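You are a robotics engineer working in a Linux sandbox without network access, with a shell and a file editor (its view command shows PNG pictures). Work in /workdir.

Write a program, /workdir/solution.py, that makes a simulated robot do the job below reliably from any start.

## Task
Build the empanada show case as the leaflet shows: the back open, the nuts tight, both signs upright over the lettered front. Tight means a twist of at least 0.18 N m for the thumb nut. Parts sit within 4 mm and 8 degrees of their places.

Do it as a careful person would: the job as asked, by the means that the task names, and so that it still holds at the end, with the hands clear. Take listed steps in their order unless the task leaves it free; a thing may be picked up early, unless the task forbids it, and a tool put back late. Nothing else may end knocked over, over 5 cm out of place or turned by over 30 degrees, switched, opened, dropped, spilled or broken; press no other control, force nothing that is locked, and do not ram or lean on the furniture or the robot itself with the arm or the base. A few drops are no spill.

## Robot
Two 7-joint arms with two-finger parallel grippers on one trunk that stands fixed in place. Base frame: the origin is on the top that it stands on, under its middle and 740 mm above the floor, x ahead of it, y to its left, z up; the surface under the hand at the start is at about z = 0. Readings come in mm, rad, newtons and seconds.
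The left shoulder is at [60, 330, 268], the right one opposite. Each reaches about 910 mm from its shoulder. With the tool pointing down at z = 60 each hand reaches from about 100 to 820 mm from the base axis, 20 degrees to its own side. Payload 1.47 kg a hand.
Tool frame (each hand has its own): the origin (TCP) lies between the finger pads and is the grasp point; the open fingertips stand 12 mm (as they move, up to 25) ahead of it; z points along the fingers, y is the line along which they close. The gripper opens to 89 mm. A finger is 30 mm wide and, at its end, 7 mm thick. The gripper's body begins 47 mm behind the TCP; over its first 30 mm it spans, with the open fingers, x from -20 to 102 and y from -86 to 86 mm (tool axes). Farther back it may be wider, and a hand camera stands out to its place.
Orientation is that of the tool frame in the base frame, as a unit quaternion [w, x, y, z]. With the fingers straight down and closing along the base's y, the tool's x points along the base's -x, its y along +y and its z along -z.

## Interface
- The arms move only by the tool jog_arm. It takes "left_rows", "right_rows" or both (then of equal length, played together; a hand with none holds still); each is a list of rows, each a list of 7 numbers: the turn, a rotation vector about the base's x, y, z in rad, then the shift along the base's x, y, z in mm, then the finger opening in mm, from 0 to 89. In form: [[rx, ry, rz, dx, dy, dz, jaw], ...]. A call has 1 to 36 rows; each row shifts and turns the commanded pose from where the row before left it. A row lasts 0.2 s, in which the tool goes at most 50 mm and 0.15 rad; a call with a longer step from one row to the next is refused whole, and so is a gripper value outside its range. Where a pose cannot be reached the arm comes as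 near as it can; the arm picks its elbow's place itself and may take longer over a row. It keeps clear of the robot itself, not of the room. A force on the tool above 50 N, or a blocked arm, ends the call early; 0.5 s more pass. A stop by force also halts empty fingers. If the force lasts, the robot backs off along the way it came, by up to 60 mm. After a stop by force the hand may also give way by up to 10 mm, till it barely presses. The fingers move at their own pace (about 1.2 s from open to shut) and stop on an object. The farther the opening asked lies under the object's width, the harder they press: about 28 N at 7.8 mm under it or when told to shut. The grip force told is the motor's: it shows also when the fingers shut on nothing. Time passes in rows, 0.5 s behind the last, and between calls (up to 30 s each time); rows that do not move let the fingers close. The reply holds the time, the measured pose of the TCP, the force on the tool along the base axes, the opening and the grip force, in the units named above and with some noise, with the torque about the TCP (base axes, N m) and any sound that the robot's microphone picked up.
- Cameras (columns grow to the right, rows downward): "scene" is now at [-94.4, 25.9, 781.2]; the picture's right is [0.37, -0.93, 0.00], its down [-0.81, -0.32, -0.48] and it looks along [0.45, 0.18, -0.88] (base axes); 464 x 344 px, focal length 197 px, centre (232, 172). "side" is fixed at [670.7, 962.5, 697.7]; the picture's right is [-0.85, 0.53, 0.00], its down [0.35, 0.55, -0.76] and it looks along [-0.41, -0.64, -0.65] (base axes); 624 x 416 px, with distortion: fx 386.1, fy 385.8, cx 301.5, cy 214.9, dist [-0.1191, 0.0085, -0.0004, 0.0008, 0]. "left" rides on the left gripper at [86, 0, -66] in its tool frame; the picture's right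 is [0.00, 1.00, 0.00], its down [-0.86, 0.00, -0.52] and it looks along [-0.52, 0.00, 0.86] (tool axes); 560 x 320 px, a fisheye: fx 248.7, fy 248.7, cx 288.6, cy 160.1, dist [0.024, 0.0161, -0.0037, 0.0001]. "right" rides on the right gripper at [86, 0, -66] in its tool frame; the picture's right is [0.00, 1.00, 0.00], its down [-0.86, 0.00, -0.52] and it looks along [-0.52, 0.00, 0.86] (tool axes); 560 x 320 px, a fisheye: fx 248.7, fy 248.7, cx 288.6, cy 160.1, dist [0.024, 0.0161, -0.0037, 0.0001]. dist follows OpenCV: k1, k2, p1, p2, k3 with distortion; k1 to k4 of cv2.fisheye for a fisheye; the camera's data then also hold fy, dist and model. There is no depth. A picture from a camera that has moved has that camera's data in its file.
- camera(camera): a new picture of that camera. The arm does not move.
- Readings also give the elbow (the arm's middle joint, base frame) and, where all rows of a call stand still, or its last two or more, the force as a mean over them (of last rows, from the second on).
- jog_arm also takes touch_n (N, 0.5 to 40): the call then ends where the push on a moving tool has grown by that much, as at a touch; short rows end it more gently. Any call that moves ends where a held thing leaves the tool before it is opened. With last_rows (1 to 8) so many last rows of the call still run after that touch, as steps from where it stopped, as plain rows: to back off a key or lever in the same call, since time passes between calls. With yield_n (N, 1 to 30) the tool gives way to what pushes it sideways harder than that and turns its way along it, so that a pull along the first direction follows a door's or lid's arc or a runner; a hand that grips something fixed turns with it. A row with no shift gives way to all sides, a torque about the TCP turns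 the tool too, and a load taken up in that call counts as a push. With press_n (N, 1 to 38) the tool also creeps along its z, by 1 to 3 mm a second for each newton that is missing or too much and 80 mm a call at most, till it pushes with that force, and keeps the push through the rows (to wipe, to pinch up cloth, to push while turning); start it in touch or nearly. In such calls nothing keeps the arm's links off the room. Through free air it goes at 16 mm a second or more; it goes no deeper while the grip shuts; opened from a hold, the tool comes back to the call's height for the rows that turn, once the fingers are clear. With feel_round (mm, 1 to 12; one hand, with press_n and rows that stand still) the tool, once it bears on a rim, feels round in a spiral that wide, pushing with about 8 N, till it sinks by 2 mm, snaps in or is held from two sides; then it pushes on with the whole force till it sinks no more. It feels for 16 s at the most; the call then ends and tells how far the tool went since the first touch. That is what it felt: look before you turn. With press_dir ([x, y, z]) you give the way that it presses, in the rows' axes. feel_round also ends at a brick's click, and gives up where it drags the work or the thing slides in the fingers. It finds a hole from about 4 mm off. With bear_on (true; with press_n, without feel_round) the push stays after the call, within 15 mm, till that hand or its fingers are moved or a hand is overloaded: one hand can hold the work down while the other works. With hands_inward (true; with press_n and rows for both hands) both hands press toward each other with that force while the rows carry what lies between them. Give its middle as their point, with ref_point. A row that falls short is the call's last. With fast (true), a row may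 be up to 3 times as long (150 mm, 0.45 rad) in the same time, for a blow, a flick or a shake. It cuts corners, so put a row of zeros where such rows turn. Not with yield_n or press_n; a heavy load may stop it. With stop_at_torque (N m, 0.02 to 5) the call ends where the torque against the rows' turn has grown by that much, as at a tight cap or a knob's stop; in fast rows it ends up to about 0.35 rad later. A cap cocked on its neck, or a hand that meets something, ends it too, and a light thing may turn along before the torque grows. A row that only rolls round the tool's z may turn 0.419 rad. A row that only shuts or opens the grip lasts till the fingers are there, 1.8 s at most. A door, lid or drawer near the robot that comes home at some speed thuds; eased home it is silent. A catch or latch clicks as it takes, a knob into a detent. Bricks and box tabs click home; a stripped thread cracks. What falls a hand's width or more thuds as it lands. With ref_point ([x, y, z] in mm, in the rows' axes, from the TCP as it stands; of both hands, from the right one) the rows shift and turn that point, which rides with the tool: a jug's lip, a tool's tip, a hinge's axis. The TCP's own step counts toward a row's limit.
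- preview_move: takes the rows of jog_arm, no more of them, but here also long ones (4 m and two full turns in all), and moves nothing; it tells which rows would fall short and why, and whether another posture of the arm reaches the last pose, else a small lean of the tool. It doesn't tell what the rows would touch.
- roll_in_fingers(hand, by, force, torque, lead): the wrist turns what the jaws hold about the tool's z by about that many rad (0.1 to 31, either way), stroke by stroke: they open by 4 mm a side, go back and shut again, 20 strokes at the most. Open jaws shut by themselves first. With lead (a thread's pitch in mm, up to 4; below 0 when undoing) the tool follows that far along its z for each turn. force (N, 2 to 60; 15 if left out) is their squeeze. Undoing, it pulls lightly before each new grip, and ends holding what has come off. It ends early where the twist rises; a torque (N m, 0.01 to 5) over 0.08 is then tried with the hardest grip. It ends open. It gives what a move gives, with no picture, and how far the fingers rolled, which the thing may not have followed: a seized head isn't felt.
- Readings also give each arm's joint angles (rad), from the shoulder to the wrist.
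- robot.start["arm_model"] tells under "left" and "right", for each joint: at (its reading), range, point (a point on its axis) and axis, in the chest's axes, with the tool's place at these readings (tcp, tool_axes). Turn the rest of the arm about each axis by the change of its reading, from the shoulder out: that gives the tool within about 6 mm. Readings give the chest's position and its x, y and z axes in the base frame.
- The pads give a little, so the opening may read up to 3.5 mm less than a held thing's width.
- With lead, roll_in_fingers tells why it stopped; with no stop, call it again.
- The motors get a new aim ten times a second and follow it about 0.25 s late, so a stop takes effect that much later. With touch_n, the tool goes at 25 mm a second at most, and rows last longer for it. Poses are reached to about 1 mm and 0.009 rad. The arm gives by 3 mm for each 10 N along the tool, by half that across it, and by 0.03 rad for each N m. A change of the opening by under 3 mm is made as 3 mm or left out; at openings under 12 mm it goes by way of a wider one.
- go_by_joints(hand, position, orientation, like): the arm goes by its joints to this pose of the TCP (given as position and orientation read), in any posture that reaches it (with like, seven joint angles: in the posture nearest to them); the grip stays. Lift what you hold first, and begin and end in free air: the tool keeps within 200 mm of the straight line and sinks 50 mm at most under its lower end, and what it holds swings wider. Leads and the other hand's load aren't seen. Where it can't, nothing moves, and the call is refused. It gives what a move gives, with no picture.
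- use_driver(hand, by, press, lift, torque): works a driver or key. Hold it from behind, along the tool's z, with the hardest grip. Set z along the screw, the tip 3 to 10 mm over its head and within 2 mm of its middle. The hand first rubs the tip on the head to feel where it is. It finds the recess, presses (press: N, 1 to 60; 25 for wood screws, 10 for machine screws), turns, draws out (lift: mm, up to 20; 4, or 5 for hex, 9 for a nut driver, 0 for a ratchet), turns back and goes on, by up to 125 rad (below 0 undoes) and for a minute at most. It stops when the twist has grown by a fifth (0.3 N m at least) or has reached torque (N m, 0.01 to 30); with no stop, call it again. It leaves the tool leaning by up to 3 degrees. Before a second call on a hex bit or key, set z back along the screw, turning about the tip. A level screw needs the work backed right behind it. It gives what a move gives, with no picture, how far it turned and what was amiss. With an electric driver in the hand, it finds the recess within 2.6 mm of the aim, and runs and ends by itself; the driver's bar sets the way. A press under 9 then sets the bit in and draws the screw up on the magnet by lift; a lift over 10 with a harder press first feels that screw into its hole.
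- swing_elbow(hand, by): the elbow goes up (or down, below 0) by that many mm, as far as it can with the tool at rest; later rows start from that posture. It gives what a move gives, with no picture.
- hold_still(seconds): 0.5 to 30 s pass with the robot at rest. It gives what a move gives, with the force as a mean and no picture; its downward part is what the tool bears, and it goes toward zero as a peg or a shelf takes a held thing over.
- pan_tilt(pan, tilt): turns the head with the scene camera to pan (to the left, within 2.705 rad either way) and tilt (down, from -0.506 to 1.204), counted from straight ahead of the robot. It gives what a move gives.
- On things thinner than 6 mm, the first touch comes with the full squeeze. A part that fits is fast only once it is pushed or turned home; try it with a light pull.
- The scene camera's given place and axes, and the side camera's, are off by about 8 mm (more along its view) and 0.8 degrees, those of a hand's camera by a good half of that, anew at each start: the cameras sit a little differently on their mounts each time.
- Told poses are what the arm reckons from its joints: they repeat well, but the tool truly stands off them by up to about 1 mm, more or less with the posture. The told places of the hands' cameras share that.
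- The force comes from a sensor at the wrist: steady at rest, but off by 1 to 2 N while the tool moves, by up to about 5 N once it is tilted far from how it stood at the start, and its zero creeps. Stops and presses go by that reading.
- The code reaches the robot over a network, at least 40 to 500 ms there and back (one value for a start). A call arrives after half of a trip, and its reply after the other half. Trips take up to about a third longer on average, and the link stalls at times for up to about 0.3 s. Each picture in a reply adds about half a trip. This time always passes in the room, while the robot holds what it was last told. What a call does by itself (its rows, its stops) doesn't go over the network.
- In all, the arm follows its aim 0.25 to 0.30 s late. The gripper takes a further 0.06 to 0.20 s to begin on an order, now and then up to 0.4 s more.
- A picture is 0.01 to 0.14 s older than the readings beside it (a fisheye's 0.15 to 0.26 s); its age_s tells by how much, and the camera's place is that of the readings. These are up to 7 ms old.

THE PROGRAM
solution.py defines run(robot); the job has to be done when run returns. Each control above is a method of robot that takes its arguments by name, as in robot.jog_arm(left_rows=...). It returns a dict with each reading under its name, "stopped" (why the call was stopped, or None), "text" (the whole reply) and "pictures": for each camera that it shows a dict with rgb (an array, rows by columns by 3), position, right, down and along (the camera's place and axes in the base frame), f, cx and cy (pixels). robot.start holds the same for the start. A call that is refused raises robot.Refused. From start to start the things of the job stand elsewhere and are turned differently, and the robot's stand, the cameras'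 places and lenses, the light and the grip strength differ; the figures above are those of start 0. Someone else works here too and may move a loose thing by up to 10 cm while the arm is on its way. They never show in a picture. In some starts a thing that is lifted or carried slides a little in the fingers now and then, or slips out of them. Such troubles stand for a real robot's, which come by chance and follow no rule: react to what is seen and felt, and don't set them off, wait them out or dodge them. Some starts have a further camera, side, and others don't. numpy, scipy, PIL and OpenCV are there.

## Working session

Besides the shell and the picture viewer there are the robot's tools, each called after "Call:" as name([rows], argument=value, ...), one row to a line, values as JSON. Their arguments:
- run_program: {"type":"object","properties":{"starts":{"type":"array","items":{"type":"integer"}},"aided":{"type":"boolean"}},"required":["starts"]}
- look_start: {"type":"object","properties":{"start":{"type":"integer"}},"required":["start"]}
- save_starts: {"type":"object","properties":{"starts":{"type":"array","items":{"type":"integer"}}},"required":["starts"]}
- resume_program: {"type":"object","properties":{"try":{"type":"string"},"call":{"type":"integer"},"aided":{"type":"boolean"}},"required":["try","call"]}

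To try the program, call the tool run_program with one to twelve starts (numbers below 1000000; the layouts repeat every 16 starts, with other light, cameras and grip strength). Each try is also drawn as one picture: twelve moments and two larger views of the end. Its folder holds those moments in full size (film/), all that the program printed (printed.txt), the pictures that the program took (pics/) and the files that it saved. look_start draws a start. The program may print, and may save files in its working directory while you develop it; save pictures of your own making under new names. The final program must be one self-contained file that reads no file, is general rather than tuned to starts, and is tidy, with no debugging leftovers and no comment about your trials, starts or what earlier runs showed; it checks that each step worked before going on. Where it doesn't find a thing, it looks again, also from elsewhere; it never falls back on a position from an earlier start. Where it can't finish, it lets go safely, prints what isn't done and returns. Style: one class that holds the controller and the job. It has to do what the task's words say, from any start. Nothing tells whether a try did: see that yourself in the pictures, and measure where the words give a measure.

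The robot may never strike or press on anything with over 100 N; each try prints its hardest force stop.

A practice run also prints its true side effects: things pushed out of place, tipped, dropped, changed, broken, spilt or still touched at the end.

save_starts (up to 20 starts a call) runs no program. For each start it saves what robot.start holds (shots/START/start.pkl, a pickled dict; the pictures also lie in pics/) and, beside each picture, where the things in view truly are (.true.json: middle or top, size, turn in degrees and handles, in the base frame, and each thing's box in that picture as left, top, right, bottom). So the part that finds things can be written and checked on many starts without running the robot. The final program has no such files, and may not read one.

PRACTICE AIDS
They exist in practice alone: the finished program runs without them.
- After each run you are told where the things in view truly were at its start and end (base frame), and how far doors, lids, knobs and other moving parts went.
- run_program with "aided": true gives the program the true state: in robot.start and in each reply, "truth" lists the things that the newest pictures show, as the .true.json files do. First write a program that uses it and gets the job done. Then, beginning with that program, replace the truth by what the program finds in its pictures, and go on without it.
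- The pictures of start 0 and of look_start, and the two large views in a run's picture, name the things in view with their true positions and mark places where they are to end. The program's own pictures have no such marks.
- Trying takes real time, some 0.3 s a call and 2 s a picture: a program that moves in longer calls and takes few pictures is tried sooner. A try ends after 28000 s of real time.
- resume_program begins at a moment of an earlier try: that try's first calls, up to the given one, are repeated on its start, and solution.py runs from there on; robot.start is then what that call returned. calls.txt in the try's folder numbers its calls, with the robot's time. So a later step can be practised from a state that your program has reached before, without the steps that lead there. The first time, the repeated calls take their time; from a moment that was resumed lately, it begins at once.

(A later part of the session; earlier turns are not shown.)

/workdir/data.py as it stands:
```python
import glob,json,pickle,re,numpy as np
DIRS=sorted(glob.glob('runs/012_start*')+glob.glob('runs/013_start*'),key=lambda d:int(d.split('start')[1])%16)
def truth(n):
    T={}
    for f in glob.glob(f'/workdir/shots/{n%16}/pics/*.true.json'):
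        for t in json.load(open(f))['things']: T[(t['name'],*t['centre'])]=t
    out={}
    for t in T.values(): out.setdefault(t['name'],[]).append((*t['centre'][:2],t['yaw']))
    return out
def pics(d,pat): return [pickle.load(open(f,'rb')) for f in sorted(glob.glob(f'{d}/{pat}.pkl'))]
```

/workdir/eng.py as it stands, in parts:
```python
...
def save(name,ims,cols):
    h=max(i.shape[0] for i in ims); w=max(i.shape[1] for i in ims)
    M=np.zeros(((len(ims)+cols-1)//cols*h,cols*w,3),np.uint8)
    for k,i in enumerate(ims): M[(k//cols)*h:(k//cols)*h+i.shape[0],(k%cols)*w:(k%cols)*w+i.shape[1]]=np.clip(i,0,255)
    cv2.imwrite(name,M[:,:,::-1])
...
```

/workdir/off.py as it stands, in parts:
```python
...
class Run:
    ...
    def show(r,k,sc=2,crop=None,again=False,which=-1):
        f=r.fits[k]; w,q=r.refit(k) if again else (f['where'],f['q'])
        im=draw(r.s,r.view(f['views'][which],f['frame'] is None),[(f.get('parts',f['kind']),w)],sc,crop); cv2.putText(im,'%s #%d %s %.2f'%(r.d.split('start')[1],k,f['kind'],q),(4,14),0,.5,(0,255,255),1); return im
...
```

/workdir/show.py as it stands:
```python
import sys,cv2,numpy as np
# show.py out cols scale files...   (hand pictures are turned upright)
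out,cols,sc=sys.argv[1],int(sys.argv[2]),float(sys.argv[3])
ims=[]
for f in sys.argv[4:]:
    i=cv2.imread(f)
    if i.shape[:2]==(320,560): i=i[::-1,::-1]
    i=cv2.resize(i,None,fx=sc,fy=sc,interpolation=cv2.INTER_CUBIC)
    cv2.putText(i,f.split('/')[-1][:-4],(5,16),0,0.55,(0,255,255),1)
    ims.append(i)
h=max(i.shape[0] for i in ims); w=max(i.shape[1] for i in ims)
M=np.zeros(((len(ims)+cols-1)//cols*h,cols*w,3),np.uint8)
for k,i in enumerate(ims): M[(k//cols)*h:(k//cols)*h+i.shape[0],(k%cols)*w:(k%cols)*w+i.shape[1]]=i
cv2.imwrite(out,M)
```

```bash
cd /workdir && ./lg runs/016_start34/log.txt | tail -32 | head -16 | cut -c1-300; python3 show.py v/a.png 2 1.5 runs/016_start34/film/11_*.png runs/016_start38/film/02_*.png
```

```text
 347.4 go_b [185. -128.9 315.4] tw-17 w 41.7 F [0.2 0.1 0.4] T [-0.01,0.03,-0.02]
 348.6 fit#118 post v45 q1.00 [183.9 -129.3] d [-0.5 -0. -0.7] vs truth [-0.1 -0.3] 0.1 z8 tilt 0
 351.0 4 [184.4 -129.3 168.1] tw-18 w 41.7 F [0.1 -0.3 0.6] T [0.06,0.04,-0.02]
 352.1 fit#119 post v46 q0.91 [183.6 -129.3] d [0.1 0.3 -0.2] vs truth [-0.4 -0.3] -0.1 z8 tilt 0
 353.1 1 [183. -129.5 168.2] tw-18 w 41.7 F [-0.1 0. 0.2] T [0.02,-0.01,-0.02]
 356.2 12 t5 [183.6 -130. 113.5] tw-18 w 41.7 F [0.1 0. 0.4] T [0.0,0.02,-0.01]
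 357.6 1 [183.6 -129.9 113.4] tw-18 w 24.1 F [0.1 -0.1 0.6] T [0.02,0.02,0.0]
 359.1 4 [183.9 -129.6 134.9] tw-18 w 24.1 F [-0.4 0. -0.5] T [0.0,-0.04,-0.01]
 360.3 5 [184.1 -129.1 204.2] tw-18 w 24.1 F [-0.1 -0.1 -0.7] T [0.02,-0.02,-0.02] left hand out of reach,approached as far as the arm can: row 3 (row 3: the arm would meet the other arm; short by 36.0 mm and 0.0 rad)
 360.3 PRINT post: the arm could not reach
 361.1 3 [184.1 -129.1 204.1] tw-18 w 24.1 F [-0.1 0. -0.7] T [0.01,-0.01,-0.02] left hand out of reach,approached as far as the arm can: row 1 (row 1: the arm would meet the other arm; short by 37.0 mm and 0.0 rad)
 361.1 PRINT GAVE UP post ion,another exception occurred:

Traceback (most recent call last):
 File "solution.py",line 319,in follow
 raise Trouble('the arm could not reach')
```

View /workdir/v/a.png

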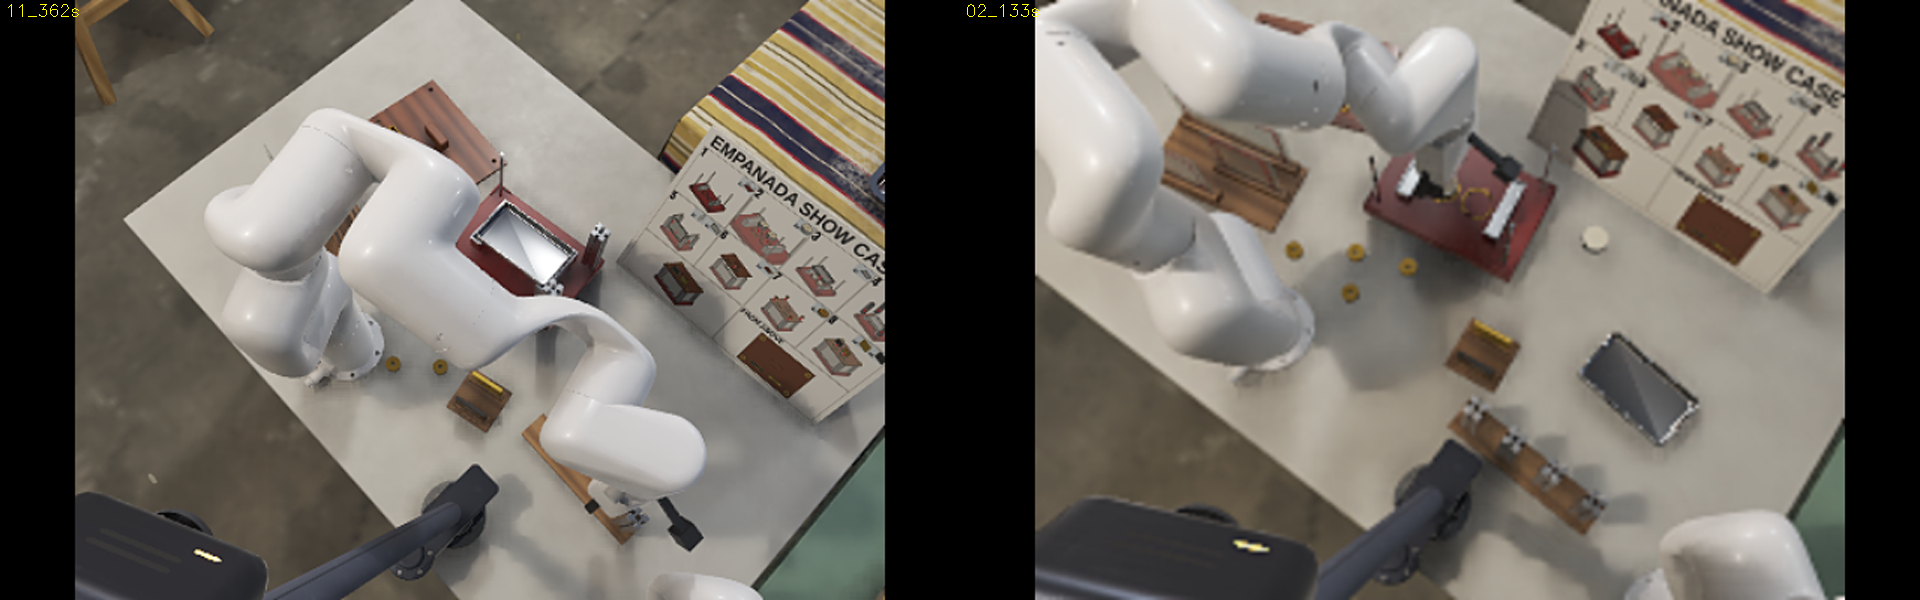

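```bash
cd /workdir && ./lg runs/016_start33/log.txt | sed -n '/===== roof/,/===== nut/p' | grep -v -E "go_b|fit#[0-9]* (nut|tea|post|long|short|yel|bla)" | head -42 | cut -c1-220; echo; ./lg runs/016_start36/log.txt | sed -n '/===== tray/,/PRINT/p' | cut -c1-220
```

```text
 509.3 ===== roof [0. 0.]
 512.8 fit#100 roof v54 q0.97 [448.1 515.2] d [-0.3 0.2 -0.1] vs truth [0.1 -0.8] 0.1 z0 tilt 0
 515.0 7 [447.8 515.1 74. ] tw-149 w 46.0 F [-0.1 -0.4 0.1] T [0.06,-0.03,0.03]
 516.1 fit#101 roof v55 q0.58 [447.8 517.5] d [-1.7 -1.5 0.6] vs truth [-0.2 1.5] 0.7 z0 tilt 0
 517.1 1 [447.6 517.9 74.1] tw-149 w 46.0 F [0. -0.3 -0.1] T [0.05,-0.01,0.02]
 519.4 8 t5 [447.8 517.3 35.3] tw-149 w 46.0 F [-0.1 -0.4 0.1] T [0.06,-0.04,0.03]
 520.8 1 [447.6 517.3 35.3] tw-149 w 20.0 F [-1.8 -1.7 4.9] T [0.01,0.07,-0.03]
 522.2 4 [446.8 517.3 57.7] tw-149 w 20.0 F [0.1 -0.3 -2.4] T [0.05,-0.02,0.03]
 524.3 7 [446.9 517.3 314.9] tw-149 w 20.0 F [0.2 -0.4 -2.4] T [0.06,-0.01,0.03]
 527.1 11 [406.4 192.4 315.4] case[0.6 -0.4] tw-67 w 20.0 F [0. -0.7 -2.4] T [0.1,-0.04,0.02]
 528.3 truth in hand [0.8 3.1 0.2] tilt 0
 528.3 fit#102 roof v56 q0.22 [406.1 192.8] d [1.3] HELD 
 529.7 3 [406.4 192.7 217. ] case[0.3 -0.4] tw-67 w 20.0 F [-0.2 -0.7 -2.3] T [0.12,-0.05,0.01]
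 530.8 truth in hand [0.8 3.2 -0.5] tilt 0
 530.8 fit#103 roof v57 q0.21 [406.2 192.9] d [1.5] HELD 
 531.9 1 [406.2 193. 217. ] case[0. -0.6] tw-67 w 20.0 F [-0.1 -0.6 -2.5] T [0.1,-0.05,0.01]
 534.1 9 t3 [406.9 193.1 202.5] case[-0.1 0.1] tw-67 w 20.0 F [-0.2 -0.3 -1.8] T [0.09,-0.05,0.03] stop 8: TOUCH
 535.3 truth in hand [1. 3.1 0.2] tilt 0
 535.3 fit#104 roof v58 q0.20 [407.1 193. ] d [1.1] HELD 
 536.7 6 t6 [406.5 192.7 202.4] case[0.3 -0.3] tw-67 w 20.0 F [0. -0.4 -2. ] T [0.09,-0.03,0.02] stop 4: TOUCH
 537.9 truth in hand [1.5 3.9 0.1] tilt 0
 537.9 fit#105 roof v59 q0.20 [406.8 192.6] d [1.2] HELD 
 543.6 3 {'press_n': 8,'feel_round': 3} [409.1 193.4 187. ] case[-0.3 2.3] tw-67 w 20.0 F [-0.5 0.8 -1.1] T [-0.01,-0.07,0.05] the left tool went since the first touch: [1.9,1.0,-15.4] stop 3: it sank and bears again,or 
 544.9 5 t6 [409.6 193.4 186.6] case[-0.3 2.8] tw-67 w 20.0 F [0.2 -0.5 -2.4] T [0.07,0.01,0.02] stop 3: TOUCH
 546.0 truth in hand [0.5 3.7 -0.6] tilt 3
 546.0 fit#106 roof v60 q0.26 [411.8 193.6] d [1.] HELD 
 546.0 PRINT roof: the roof would not go home
 547.6 4 [403.4 193.5 314.7] case[-0.6 -3.4] tw-67 w 20.0 F [0. -0.4 -2.6] T [0.06,-0.05,0.02]
 549.0 4 [407.3 193.4 314.9] case[-0.4 0.5] tw-67 w 20.0 F [-0.1 -0.4 -2.5] T [0.07,-0.05,0.01]
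 550.2 truth in hand [1.3 3.2 -0.7] tilt 0
 550.2 fit#107 roof v61 q0.23 [407.1 193.3] d [0.7] HELD 
 551.6 3 [407.3 193.4 215.8] case[-0.4 0.5] tw-67 w 20.0 F [0. -0.2 -2.5] T [0.04,-0.03,0.01]
 552.7 truth in hand [1.4 3.4 -0.3] tilt 0
 552.7 fit#108 roof v62 q0.20 [407.3 193.4] d [0.7] HELD 
 553.7 1 [407.4 193.5 216.2] case[-0.5 0.6] tw-67 w 20.0 F [0. -0.4 -2.3] T [0.06,-0.03,0.01]
 555.7 8 t3 [407.9 193.4 202. ] case[-0.3 1.1] tw-67 w 20.0 F [-0.6 -0.3 -1.8] T [0.13,-0.07,0.04] stop 7: TOUCH
 556.9 truth in hand [1.3 3.2 -0.4] tilt 0
 556.9 fit#109 roof v63 q0.23 [408.1 193.3] d [0.4] HELD 
 558.3 5 t6 [407.5 193.1 202. ] case[-0.1 0.7] tw-67 w 20.0 F [-0.2 -0.3 -2.2] T [0.1,-0.06,0.03] stop 3: TOUCH
 559.4 truth in hand [0.9 3.7 -0.4] tilt 0
 559.4 fit#110 roof v64 q0.21 [407.6 192.9] d [0.5] HELD 
 563.8 3 {'press_n': 8,'feel_round': 3} [407.6 195.7 196. ] case[-2.7 0.9] tw-68 w 20.0 F [-0.3 -0.2 -1.6] T [0.17,-0.08,0.07] the left tool went since the first touch: [-0.9,3.2,-6.0] stop 3: it sank and bears again,or 

 161.2 ===== tray [0. 0.]
 163.9 go_b [363.4 -116.7 315.4] tw-40 w 57.7 F [0. 0.2 0.1] T [-0.03,0.0,-0.01]
 165.0 fit#55 tray v21 q0.70 [365. -112.9] d [4.3 -1.4 -0.6] vs truth [1. 3.1] -0.8 z0 tilt 0
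 167.3 7 [365.3 -112.5 60.2] tw-41 w 88.4 F [0. 0.1 0.2] T [-0.04,-0.01,-0.01]
 168.4 fit#56 tray v22 q0.90 [363.5 -114.1] d [-1.4 1.3 0.6] vs truth [-0.5 1.9] -0.2 z0 tilt 0
 169.4 1 [364.2 -114.4 60.5] tw-40 w 88.4 F [-0.1 0.3 0.2] T [-0.07,-0.01,-0.01]
 171.8 9 t5 [364.3 -113.4 17.1] tw-41 w 88.4 F [-0.1 0.2 0.2] T [-0.04,-0.01,-0.01]
 173.8 1 [363.8 -114. 17.2] tw-40 w 84.8 F [0.2 0.3 0.3] T [-0.09,-0.03,0.01]
 175.3 4 [363.4 -114.1 38.4] tw-41 w 84.8 F [-0.1 0.1 -1.5] T [-0.01,-0.01,-0.01]
 177.4 7 [363.4 -113.8 316.2] tw-41 w 84.8 F [-0.2 0. -1.3] T [-0.01,-0.02,-0.01]
 180.5 12 [387.8 212.1 315.3] case[0.2 0.3] tw-60 w 84.8 F [0.2 0.1 -1.1] T [-0.01,0.03,-0.01]
 181.6 truth in hand [3. 0.2 1. ] tilt 0
 181.6 fit#57 tray v23 q0.75 [387.7 212.1] d [-4.2] HELD 
 183.6 6 [387.4 212.3 94.7] case[-0. -0.1] tw-60 w 84.8 F [-0.1 0.1 -1.5] T [0.0,-0.01,-0.01]
 184.7 truth in hand [3.3 -0. -1.4] tilt 0
 184.7 fit#58 tray v24 q0.92 [387.4 212.2] d [-6.6] HELD 
 185.7 1 [387.3 212.3 94.3] case[-0. -0.2] tw-60 w 84.8 F [-0.2 0.2 -1.2] T [-0.03,-0.02,-0.01]
 187.8 9 t3 [387.8 212. 77.9] case[0.3 0.3] tw-60 w 84.8 F [0. 0. -1.2] T [0.0,0.01,0.0] stop 8: TOUCH
 189.0 truth in hand [3. 0.5 -0.7] tilt 0
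 189.0 fit#59 tray v25 q0.75 [387.9 212. ] d [-6.] HELD 
 191.0 5 t6 [388. 212.2 74.1] case[0.2 0.5] tw-60 w 84.8 F [-0.1 -0.1 0.4] T [-0.06,-0.02,-0.05] stop 5: TOUCH
 192.3 5 t6 [388. 212.2 74.1] case[0.2 0.5] tw-60 w 84.8 F [-0.4 0.3 0.2] T [-0.09,-0.06,-0.01] stop 3: TOUCH
 193.4 truth in hand [3.3 0.4 -1. ] tilt 3
 193.4 fit#60 tray v26 q0.76 [387.8 212.3] d [-8.3] HELD 
 193.4 PRINT tray: the tray would not go home
```

```bash
cd /workdir && ./lg runs/016_start33/log.txt | sed -n '/===== nut \[102. 62/,$p' | grep -v -E "fit#[0-9]* (tea|post|long|short|yel|bla)|stop_at_torque" | awk '/PRINT/{for(i=1;i<=7;i++) print b[(n+i)%7]; print; next} {b[(++n)%7]=$0}' | head -36 | cut -c1-300;  ./lg runs/016_start43/log.txt | sed -n '/===== nut \[-102. -62/,$p' | head -14 | cut -c1-300
```

```text
 809.8 7 [257.8 152.4 53.5] tw-138 w 46.0 F [0.9 -0.3 -0.2] T [0.05,0.12,0.02]
 810.9 fit#177 nut v95 q0.83 [259.6 152.6] d [1.1 0.3] vs truth [99.6 -138.4] 0.0 z0 tilt 0
 811.9 1 [259.2 152.3 53.4] tw-138 w 46.0 F [0.9 -0.3 0. ] T [0.06,0.09,0.01]
 813.5 5 t5 [259.6 152.5 28.8] tw-138 w 46.0 F [0.9 -0.4 0. ] T [0.07,0.09,0.01]
 815.5 1 [259.5 152.6 28.7] tw-138 w 25.5 F [0.9 -0.3 0.1] T [0.06,0.1,0.02]
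 816.9 4 [259. 152.9 50.5] tw-138 w 25.5 F [1. -0.3 -0.5] T [0.05,0.12,0.0]
 818.8 7 [259.7 152.4 277. ] tw-138 w 16.8 F [0.8 -0.6 0. ] T [0.09,0.07,0.02] heard: thud stop 7: the held thing left the tool
 818.8 PRINT nut: the nut left the fingers
 888.8 5 t5 [213.5 297.6 30.9] tw117 w 46.0 F [1.1 -0.2 0.2] T [-0.01,0.1,0.13]
 890.3 1 [213.5 297.6 30.9] tw117 w 26.0 F [1.1 -0.3 0.3] T [0.0,0.08,0.12]
 891.7 4 [213.1 297.5 52.8] tw117 w 26.0 F [0.9 -0.2 -0.3] T [0.0,0.06,0.11]
 893.9 8 [252.7 151. 315.4] tw148 w 26.0 F [1.1 -0.4 0. ] T [-0.02,0.09,0.12]
 898.3 14 [536.8 424.2 315.3] tw150 w 26.0 F [0.9 -0.2 -0.4] T [-0.01,0.1,0.05]
 900.6 8 [380.7 476.8 45.5] tw137 w 26.0 F [0.7 -0.3 -0.7] T [0.01,0.09,0.03]
 902.1 7 t2 [382.4 476.7 37.9] tw137 w 16.8 F [0.8 -0.1 0. ] T [-0.03,0.09,0.05] stop 5: the held thing left the tool
 902.1 PRINT nut: the nut left the fingers
1168.7 fit#266 nut v121 q0.76 [159.3 290.4] d [-0.3 -0.1] vs truth [-0.7 -0.6] 0.0 z0 tilt 0
1171.3 8 [171.1 277.7 51.5] tw-20 w 46.5 F [1.2 -0.1 -0.3] T [0.01,0.11,0.1]
1172.4 fit#267 nut v122 q0.83 [159.1 291. ] d [-0.1 0.6] vs truth [-0.9 0. ] 0.0 z0 tilt 0
1173.4 1 [171.3 277.5 51.7] tw-20 w 46.5 F [1. -0.1 -0.2] T [0.0,0.09,0.1]
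1175.0 5 t5 [163. 286.6 31.3] tw-22 w 46.5 F [1. 0.1 -0.2] T [-0.01,0.1,0.11]
1177.0 1 [163. 286.5 31.3] tw-22 w 25.5 F [1. 0.1 -0.2] T [0.0,0.1,0.1]
1178.4 4 [162.7 286.8 48.1] tw-22 w 25.5 F [1. 0. -1.] T [0.01,0.12,0.09] left hand out of reach,approached as far as the arm can: row 4 (row 4: the arm would meet the robot's body; short by 5.0 mm and 0.0 rad)
1178.4 PRINT nut: the arm could not reach
1255.9 fit#305 nut v131 q0.70 [159.5 289.4] d [-0.5 -0. ] vs truth [-0.5 -0.6] 0.0 z0 tilt 0
1258.3 8 [168.3 273.1 51.9] tw-32 w 45.5 F [0.7 -0.4 -0.1] T [0.04,0.05,0.08]
1259.3 fit#306 nut v132 q0.88 [159.2 290.4] d [-0.3 1. ] vs truth [-0.8 0.4] 0.0 z0 tilt 0
1260.3 1 [167.7 274.4 52.1] tw-33 w 45.5 F [0.9 -0.3 -0.5] T [0.05,0.1,0.1]
1262.0 5 t5 [162.1 285.4 30.7] tw-36 w 45.5 F [0.5 -0.5 -0.3] T [0.06,0.03,0.07]
1263.4 1 [162.1 285.5 30.7] tw-36 w 25.5 F [0.5 -0.3 -0.2] T [0.05,0.05,0.08]
1264.6 4 [161.9 285. 42.7] tw-36 w 25.5 F [0.8 -0.4 -0.8] T [0.05,0.07,0.08] left hand out of reach,approached as far as the arm can: row 3 (row 3: the arm would meet the robot's body; short by 5.0 mm and 0.0 rad)
1264.6 PRINT nut: the arm could not reach
1263.4 1 [162.1 285.5 30.7] tw-36 w 25.5 F [0.5 -0.3 -0.2] T [0.05,0.05,0.08]
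1264.6 4 [161.9 285. 42.7] tw-36 w 25.5 F [0.8 -0.4 -0.8] T [0.05,0.07,0.08] left hand out of reach,approached as far as the arm can: row 3 (row 3: the arm would meet the robot's body; short by 5.0 mm and 0.0 rad)
1266.9 8 [240.4 148.7 314.4] tw-15 w 25.5 F [0.5 -0.4 -0.7] T [0.05,0.04,0.06]
1268.3 4 [244.1 143.7 314.5] tw-15 w 25.5 F [0.5 -0.3 -0.9] T [0.06,0.03,0.07]
1772.1 ===== nut [-102. -62.]
1784.9 go_b [105. 82.4 314.6] tw5 w 46.4 F [0.8 -0.5 -0.7] T [0.09,0.14,0.04]
1784.9 prev 9 [105. 82.4 314.6] tw5 w 46.4 F [0.8 -0.5 -0.7] T [0.09,0.14,0.04] left hand would fall short: row 9 (row 9: the arm would meet the robot's body; short by 20.0 mm and 0.0 rad; another posture of the arm reaches the last pose)
1786.5 go_b [61.1 129.7 314.8] tw-1 w 46.4 F [0.6 -0.5 -0.3] T [0.06,0.1,0.03]
1788.0 fit#453 nut v147 q0.86 [61.8 245. ] d [0.9 -1.2] vs truth [-0.2 -0. ] 0.0 z0 tilt 0
1791.7 8 [61.5 233.6 53.9] tw-1 w 46.4 F [0.9 -0.5 -0.4] T [0.07,0.13,0.03]
1792.9 fit#454 nut v148 q0.85 [61.6 244.9] d [-0.2 -0.1] vs truth [-0.4 -0.1] 0.0 z0 tilt 0
1794.3 1 [61.7 233.2 54.1] tw-1 w 46.4 F [1. -0.4 -0.4] T [0.06,0.15,0.04]
1796.1 5 t5 [61.4 242.7 32.1] tw-1 w 46.4 F [0.8 -0.4 -0.3] T [0.04,0.12,0.04]
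1798.3 1 [61.4 242.6 32.1] tw-1 w 25.7 F [0.7 -0.4 -0.1] T [0.05,0.1,0.03]
1799.5 4 [61.2 242.4 38.7] tw-1 w 25.7 F [0.9 -0.4 -0.8] T [0.06,0.14,0.04] left hand out of reach,approached as far as the arm can: row 2 (row 2: the arm would meet the robot's body; short by 4.0 mm and 0.0 rad)
1799.5 PRINT nut: the arm could not reach
1800.5 8 [61.3 240.3 44.5] tw-1 w 25.7 F [0.8 -0.3 -0.8] T [0.03,0.12,0.03] left hand out of reach,approached as far as the arm can: row 1 (row 1: the arm would meet the robot's body; short by 31.0 mm and 0.0 rad)
1800.5 PRINT GAVE UP nut ion,another exception occurred:
```

```bash
cd /workdir && ./lg runs/016_start36/log.txt | sed -n '/===== roof/,/===== nut/p' | cut -c1-200; ./lg runs/016_start36/log.txt | sed -n '/===== black/,$p' | grep -v -E "go_b|fit#[0-9]* (nut|tea|post|long|short)" | cut -c1-200 | grep -E "fit|PRINT|t[0-9] |truth|feel"
```

```text
 623.9 ===== roof [0. 0.]
 627.0 go_b [501.3 509.6 315.3] tw-141 w 23.9 F [-0.4 0. 0.1] T [0.01,-0.07,0.0]
 628.1 fit#150 roof v71 q0.96 [501.2 510.7] d [0.3 0.1 -0. ] vs truth [0.2 0.7] 0.1 z0 tilt 0
 631.1 7 [500.7 511.3 74.9] tw-141 w 46.0 F [-0.4 0.2 0. ] T [-0.02,-0.06,-0.01]
 632.2 fit#151 roof v72 q0.55 [501.9 514.6] d [-3.8 -1.3 0.5] vs truth [0.9 4.6] 0.7 z0 tilt 0
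 633.4 1 [502.1 515. 75.1] tw-141 w 46.0 F [-0.4 0. 0.1] T [0.01,-0.07,0.0]
 635.6 8 t5 [502.1 515.3 36.4] tw-141 w 46.0 F [-0.4 0. 0.2] T [0.01,-0.08,0.01]
 637.5 1 [501.9 515.2 36.3] tw-141 w 20.0 F [-0.1 -0.1 1.1] T [-0.2,-0.04,-0.05]
 638.9 4 [501.4 514.9 57.9] tw-141 w 20.0 F [-0.3 0. -2.4] T [0.01,-0.07,0.0]
 640.9 7 [501.6 514.9 314.4] tw-141 w 20.0 F [-0.2 -0.1 -2.7] T [0.03,-0.07,0.01]
 644.0 12 [387.2 212.7 315.8] case[-0.4 -0.4] tw-60 w 20.0 F [-0.1 0.3 -2.2] T [-0.01,-0.03,0.02]
 645.2 truth in hand [5.1 4.5 0.7] tilt 0
 645.2 fit#152 roof v73 q0.34 [387.6 212.8] d [1.1] HELD 
 646.6 3 [387.5 212.9 217.4] case[-0.5 -0. ] tw-60 w 20.0 F [-0.6 0.1 -2. ] T [0.0,-0.12,-0.01]
 647.7 truth in hand [5.3 4.4 1. ] tilt 0
 647.7 fit#153 roof v74 q0.35 [387.5 212.9] d [1.] HELD 
 648.7 1 [387.4 213.1 217.5] case[-0.8 -0.1] tw-60 w 20.0 F [-0.5 0.2 -2.1] T [-0.01,-0.09,-0.01]
 650.8 9 t3 [387.9 213. 203.3] case[-0.6 0.4] tw-60 w 20.0 F [-0.5 0. -2.2] T [0.02,-0.1,0.0] stop 7: TOUCH
 651.9 truth in hand [5.2 4.1 1. ] tilt 0
 651.9 fit#154 roof v75 q0.36 [388.2 212.8] d [1.2] HELD 
 653.5 6 t6 [388.2 213. 203.3] case[-0.5 0.7] tw-60 w 20.0 F [-0.6 0.1 -2.1] T [0.01,-0.12,0.0] stop 4: TOUCH
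 654.6 truth in hand [5.2 4.4 1. ] tilt 0
 654.6 fit#155 roof v76 q0.35 [388.5 212.8] d [1.] HELD 
 662.0 3 {'press_n': 8,'feel_round': 3} [390.1 217. 182.3] case[-4.1 3.2] tw-61 w 20.0 F [-0.5 0. -2. ] T [0.0,-0.09,0.0] the left tool went since the first touch: [1.2,4.0,-20.9] stop 3: it sank and 
 663.3 3 t6 [390.2 217.2 182.3] case[-4.3 3.4] tw-61 w 20.0 F [-0.4 -0.1 -2.3] T [0.02,-0.08,0.0] stop 3: TOUCH
 664.8 1 [390.3 217.2 182.4] case[-4.3 3.5] tw-61 w 45.5 F [-0.3 0.1 0. ] T [-0.01,-0.06,0.0]
 666.0 3 [390.1 217.3 212.1] case[-4.4 3.3] tw-61 w 45.5 F [-0.7 0.1 -0.2] T [0.0,-0.11,-0.01]
 668.0 3 [389.9 216.5 314.3] case[-3.7 3. ] tw-61 w 45.5 F [-0.6 0. -0.1] T [0.01,-0.1,0.0]
 669.1 fit#156 base v77 q0.75 [386.1 213.7] d [-1.6 -1.2 -0.1] vs truth [-1.9 1.7] 0.2 z0 tilt 0
 669.1 fit#157 roof v77 q0.75 [386.1 213.7] d [-0. 0. -0.] vs truth [-0.9 2.7] 0.2 z147 tilt 0
 669.1 ===== nut [102. -62.]
1389.1 fit#200 black sign v108 q0.69 [133.5 103.4] d [1.1 -0.4 1.9] vs truth [-0.5 -0.6] 2.1 z8 tilt 0
1392.2 fit#201 black sign v109 q0.85 [134. 104.4] d [-0.8 0.7 -1.8] vs truth [0. 0.4] 0.3 z8 tilt 0
1395.3 8 t5 [134.1 104. 53.1] tw-7 w 23.9 F [-1.2 -0.5 0.7] T [0.08,-0.19,0.0]
1407.4 truth in hand [0.7 0.2 -0.8] tilt 0
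1407.4 fit#202 black sign v110 q0.00 [328.9 246.2] d [0.] HELD 
1407.4 fit#203 base v110 q0.70 [387.6 214.2] d [0.1 0.1 -0. ] vs truth [-0.4 2.2] 0.3 z0 tilt 0
1409.9 truth in hand [0.8 0.1 -0.7] tilt 0
1409.9 fit#204 black sign v111 q0.94 [329. 246.1] d [-10.5] HELD 
1409.9 fit#205 base v111 q0.23 [388.1 213.9] d [0.4 0.4 -0.8] vs truth [0.1 1.9] -0.4 z0 tilt 0
1409.9 PRINT black sign: the case is not where it was
1413.9 truth in hand [1. -0.1 3.7] tilt 0
1413.9 fit#206 black sign v112 q0.00 [329.2 246. ] d [0.] HELD 
1413.9 fit#207 base v112 q0.69 [387.8 214. ] d [0.2 0.1 0. ] vs truth [-0.2 2. ] 0.4 z0 tilt 0
1416.4 truth in hand [0.6 0.4 3.5] tilt 0
1416.4 fit#208 black sign v113 q0.00 [328.6 245.3] d [0.] HELD 
1416.4 fit#209 base v113 q0.37 [386.3 213.6] d [0.1 -1.5 -0.6] vs truth [-1.7 1.6] -0.2 z0 tilt 0
1416.4 PRINT black sign: the case is not where it was
1424.8 truth in hand [0.1 -0.3 4.2] tilt 0
1424.8 fit#210 black sign v114 q0.00 [133.8 104.1] d [0.] HELD 
1430.0 14 t4 [134. 103.4 53.3] tw-7 w 6.0 F [-1.1 -0.4 1.1] T [0.08,-0.17,-0.01] stop 13: TOUCH
1431.2 truth in hand [-0.2 -0. 3.8] tilt 0
1431.2 fit#211 black sign v115 q0.00 [134.1 103.9] d [0.] HELD 
1464.2 fit#212 base v122 q0.67 [387.4 213.6] d [0.4 -0.4 -0.2] vs truth [-0.6 1.6] 0.2 z0 tilt 0
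1489.1 fit#246 black sign v123 q0.96 [133.5 104. ] d [0.3 -0.1 0. ] vs truth [-0.5 0. ] 0.0 z8 tilt 0
1492.2 fit#247 black sign v124 q0.83 [133.8 104.5] d [-0.5 0.3 -0.4] vs truth [-0.2 0.5] -0.3 z8 tilt 0
1495.4 8 t5 [133.8 105. 53.2] tw-7 w 23.9 F [-1.2 -0.5 0.8] T [0.08,-0.19,-0.01]
1507.1 truth in hand [2. -0.2 -0.7] tilt 0
1507.1 fit#248 black sign v125 q0.00 [328.6 246.2] d [0.] HELD 
1507.1 fit#249 base v125 q0.74 [387.8 214. ] d [-0.4 0.5 0.1] vs truth [-0.2 2. ] 0.3 z0 tilt 0
1509.7 truth in hand [2.3 0.4 -0.4] tilt 0
1509.7 fit#250 black sign v126 q0.00 [329.1 246.8] d [0.] HELD 
1509.7 fit#251 base v126 q0.41 [389.7 214.5] d [-0.1 1.9 -0.6] vs truth [1.7 2.5] -0.3 z0 tilt 0
1512.6 8 t3 [331.5 247.3 211.2] case[-42.2 -51.8] tw117 w 6.0 F [-1.3 -0.5 1.2] T [0.05,-0.19,-0.01] stop 7: TOUCH
1513.8 truth in hand [1.6 -0.3 -0.8] tilt 0
1513.8 fit#252 black sign v127 q0.00 [331.6 247.6] d [0.] HELD 
1515.2 6 t6 [331.8 247.4 211. ] case[-42.2 -51.5] tw116 w 6.0 F [-1.3 -0.3 1.4] T [0.07,-0.14,-0.01] stop 4: TOUCH
1516.4 truth in hand [1.6 0.3 -1. ] tilt 0
1516.4 fit#253 black sign v128 q0.00 [332.1 247.4] d [0.] HELD 
1526.3 3 {'press_n': 8,'feel_round': 3} [329.4 243.6 199.9] case[-38.9 -54.5] tw118 w 6.0 F [-1.6 -0.2 1.9] T [0.07,-0.15,-0.01] the left tool went since the first touch: [-3.0,-3.8,-11.1] stop 3: it 
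1527.6 3 t6 [329.6 243.5 199.9] case[-38.7 -54.3] tw118 w 6.0 F [-1.5 -0.4 1.3] T [0.07,-0.16,-0.01] stop 3: TOUCH
1532.3 fit#254 base v129 q0.63 [388.1 213.4] d [0.8 -1.8 0.6] vs truth [0.1 1.4] 0.4 z0 tilt 0
1532.3 fit#255 black sign v129 q0.81 [330.5 241.5] d [4. 0.4 -2.9] vs truth [1.5 -3.5] -2.5 z155 tilt 0
1537.8 fit#256 yellow sign v130 q1.00 [180.9 113.1] d [1. 0.7 -0.2] vs truth [-0.1 0.1] 0.1 z8 tilt 0
1541.0 fit#257 yellow sign v131 q0.90 [181.2 113.7] d [-0.5 0.4 0.2] vs truth [0.2 0.7] 0.3 z8 tilt 0
1544.2 8 t5 [180.8 113.8 53.6] tw-18 w 23.9 F [-0.8 -0.7 0.6] T [0.1,-0.14,0.01]
1555.9 truth in hand [2.2 -0.6 -0.7] tilt 0
1555.9 fit#258 yellow sign v132 q0.00 [344. 162.9] d [0.] HELD 
1555.9 fit#259 base v132 q0.54 [388. 212.4] d [1. -0.3 0.1] vs truth [-0. 0.4] 0.4 z0 tilt 0
1558.4 truth in hand [2. -0.4 -0.4] tilt 0
1558.4 fit#260 yellow sign v133 q0.00 [343.8 162. ] d [0.] HELD 
1558.4 fit#261 base v133 q0.51 [390.7 211.1] d [1.8 2.5 0.2] vs truth [2.7 -0.9] 0.6 z0 tilt 0
1561.2 8 t3 [346.8 159.7 211.1] case[42.4 -52.7] tw131 w 6.0 F [-1.2 -0.6 1.1] T [0.09,-0.14,0.0] stop 6: TOUCH
1562.4 truth in hand [1.3 0.4 -0.9] tilt 0
1562.4 fit#262 yellow sign v134 q0.00 [346.9 159.6] d [0.] HELD 
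1563.8 6 t6 [347. 159.6 211.1] case[42.5 -52.5] tw131 w 6.0 F [-1.5 -0.5 1.2] T [0.1,-0.16,0.01] stop 3: TOUCH
1564.9 truth in hand [1.4 0.1 -0.9] tilt 0
1564.9 fit#263 yellow sign v135 q0.00 [347.2 159.5] d [0.] HELD 
1571.8 3 {'press_n': 8,'feel_round': 3} [344.2 160.8 200.1] case[40.8 -55. ] tw131 w 6.0 F [-1.2 0. 1.3] T [0.06,-0.18,0.0] the left tool went since the first touch: [-2.7,1.0,-11.1] stop 3: it sank a
1573.1 4 t6 [344.5 160.5 200.1] case[41.2 -54.8] tw131 w 6.0 F [-1.4 -0.3 1.3] T [0.05,-0.17,-0.02] stop 4: TOUCH
1577.6 fit#264 base v136 q0.44 [388.4 212.7] d [-2. -2. -0.2] vs truth [0.4 0.7] 0.4 z0 tilt 0
1577.6 fit#265 yellow sign v136 q0.85 [345.2 161.8] d [0.3 0.3 -2.5] vs truth [1.2 -0.2] -3.1 z155 tilt 0
```

```bash
cd /workdir && for s in 37 38; do ./lg runs/016_start$s/log.txt | sed -n '/===== black/,/===== yellow/p' | grep -v -E "go_b|fit#[0-9]* (nut|tea|post|long|short)" | cut -c1-250 | tail -19 | grep -E "fit|PRINT|t[0-9] |truth|feel"; echo; done
```

```text
1473.4 truth in hand [0.8 0. -0.7] tilt 0
1473.4 fit#352 black sign v141 q0.58 [363.2 249.9] d [1.7] HELD 
1473.4 fit#353 base v141 q0.66 [411.4 204.9] d [-0.5 -0.5 0.1] vs truth [0.4 1.9] -0.4 z0 tilt 0
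1476.0 truth in hand [-0.1 -0.1 -8.1] tilt 0
1476.0 fit#354 black sign v142 q0.58 [362. 250.] d [-2.8] HELD 
1476.0 fit#355 base v142 q0.53 [411. 206.1] d [-1.2 -0.5 0.1] vs truth [0. 3.1] -0.3 z0 tilt 0
1479.4 8 t3 [361.6 250.9 210.8] case[-41.9 -51.9] tw-79 w 5.9 F [-0.8 -0.5 -0.1] T [0.09,-0.13,0.02]
1480.7 3 t6 [361.7 250.8 210.8] case[-41.8 -51.8] tw-79 w 5.9 F [-1.2 -0.9 0.6] T [0.14,-0.11,0.03] stop 3: TOUCH
1485.3 fit#356 base v143 q0.59 [411.4 205.2] d [0.8 0.5 -0.3] vs truth [0.4 2.2] -0.6 z0 tilt 0
1485.3 fit#357 black sign v143 q0.74 [362.1 250.3] d [0.1 -0.1 -0.6] vs truth [1.1 2.3] -0.2 z155 tilt 12

2043.3 truth in hand [-11.7 1.2 -0.4] tilt 0
2043.3 fit#414 black sign v170 q0.27 [319. 260.8] d [2.8] HELD 
2043.3 fit#415 base v170 q0.67 [376.4 228. ] d [-0.5 -0.3 -0.3] vs truth [1.4 3. ] -0.3 z0 tilt 0
2046.5 truth in hand [-11.9 0.9 -0.7] tilt 0
2046.5 fit#416 black sign v171 q0.50 [318.7 261.5] d [3.3] HELD 
2046.5 fit#417 base v171 q0.44 [375.7 227.4] d [0.5 -0.8 0.4] vs truth [0.7 2.4] 0.1 z0 tilt 0
2050.7 8 t3 [318.2 260.3 211.3] case[-41.6 -51.6] tw-66 w 6.0 F [-0.9 -0.5 1.3] T [0.09,-0.06,0.03] stop 8: TOUCH
2052.3 5 t6 [318.4 260.1 211.3] case[-41.3 -51.4] tw-66 w 6.0 F [-1.1 -0.7 1.2] T [0.1,-0.06,0.03] stop 4: TOUCH
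2053.6 truth in hand [-12.1 0.5 -9.9] tilt 0
2053.6 fit#418 black sign v172 q0.61 [318.4 260.3] d [-0.7] HELD 
2059.4 fit#419 base v173 q0.64 [376.6 227.6] d [-0. 0.9 -0.4] vs truth [1.6 2.6] -0.3 z0 tilt 0
2059.4 fit#420 black sign v173 q0.60 [319.4 258.9] d [2.4 0.2 -0.4] vs truth [3.4 -8.1] -0.7 z155 tilt 14
```

```bash
cd /workdir && cat > t.py <<'E'
from off import *
ims=[]
r=Run('016_start36'); ims+=[r.show(151,2),r.show(153,2),r.show(205,2),r.show(58,2)]
save('v/a.png',ims,2)
E
python3 t.py
```

```text
(no output)
```

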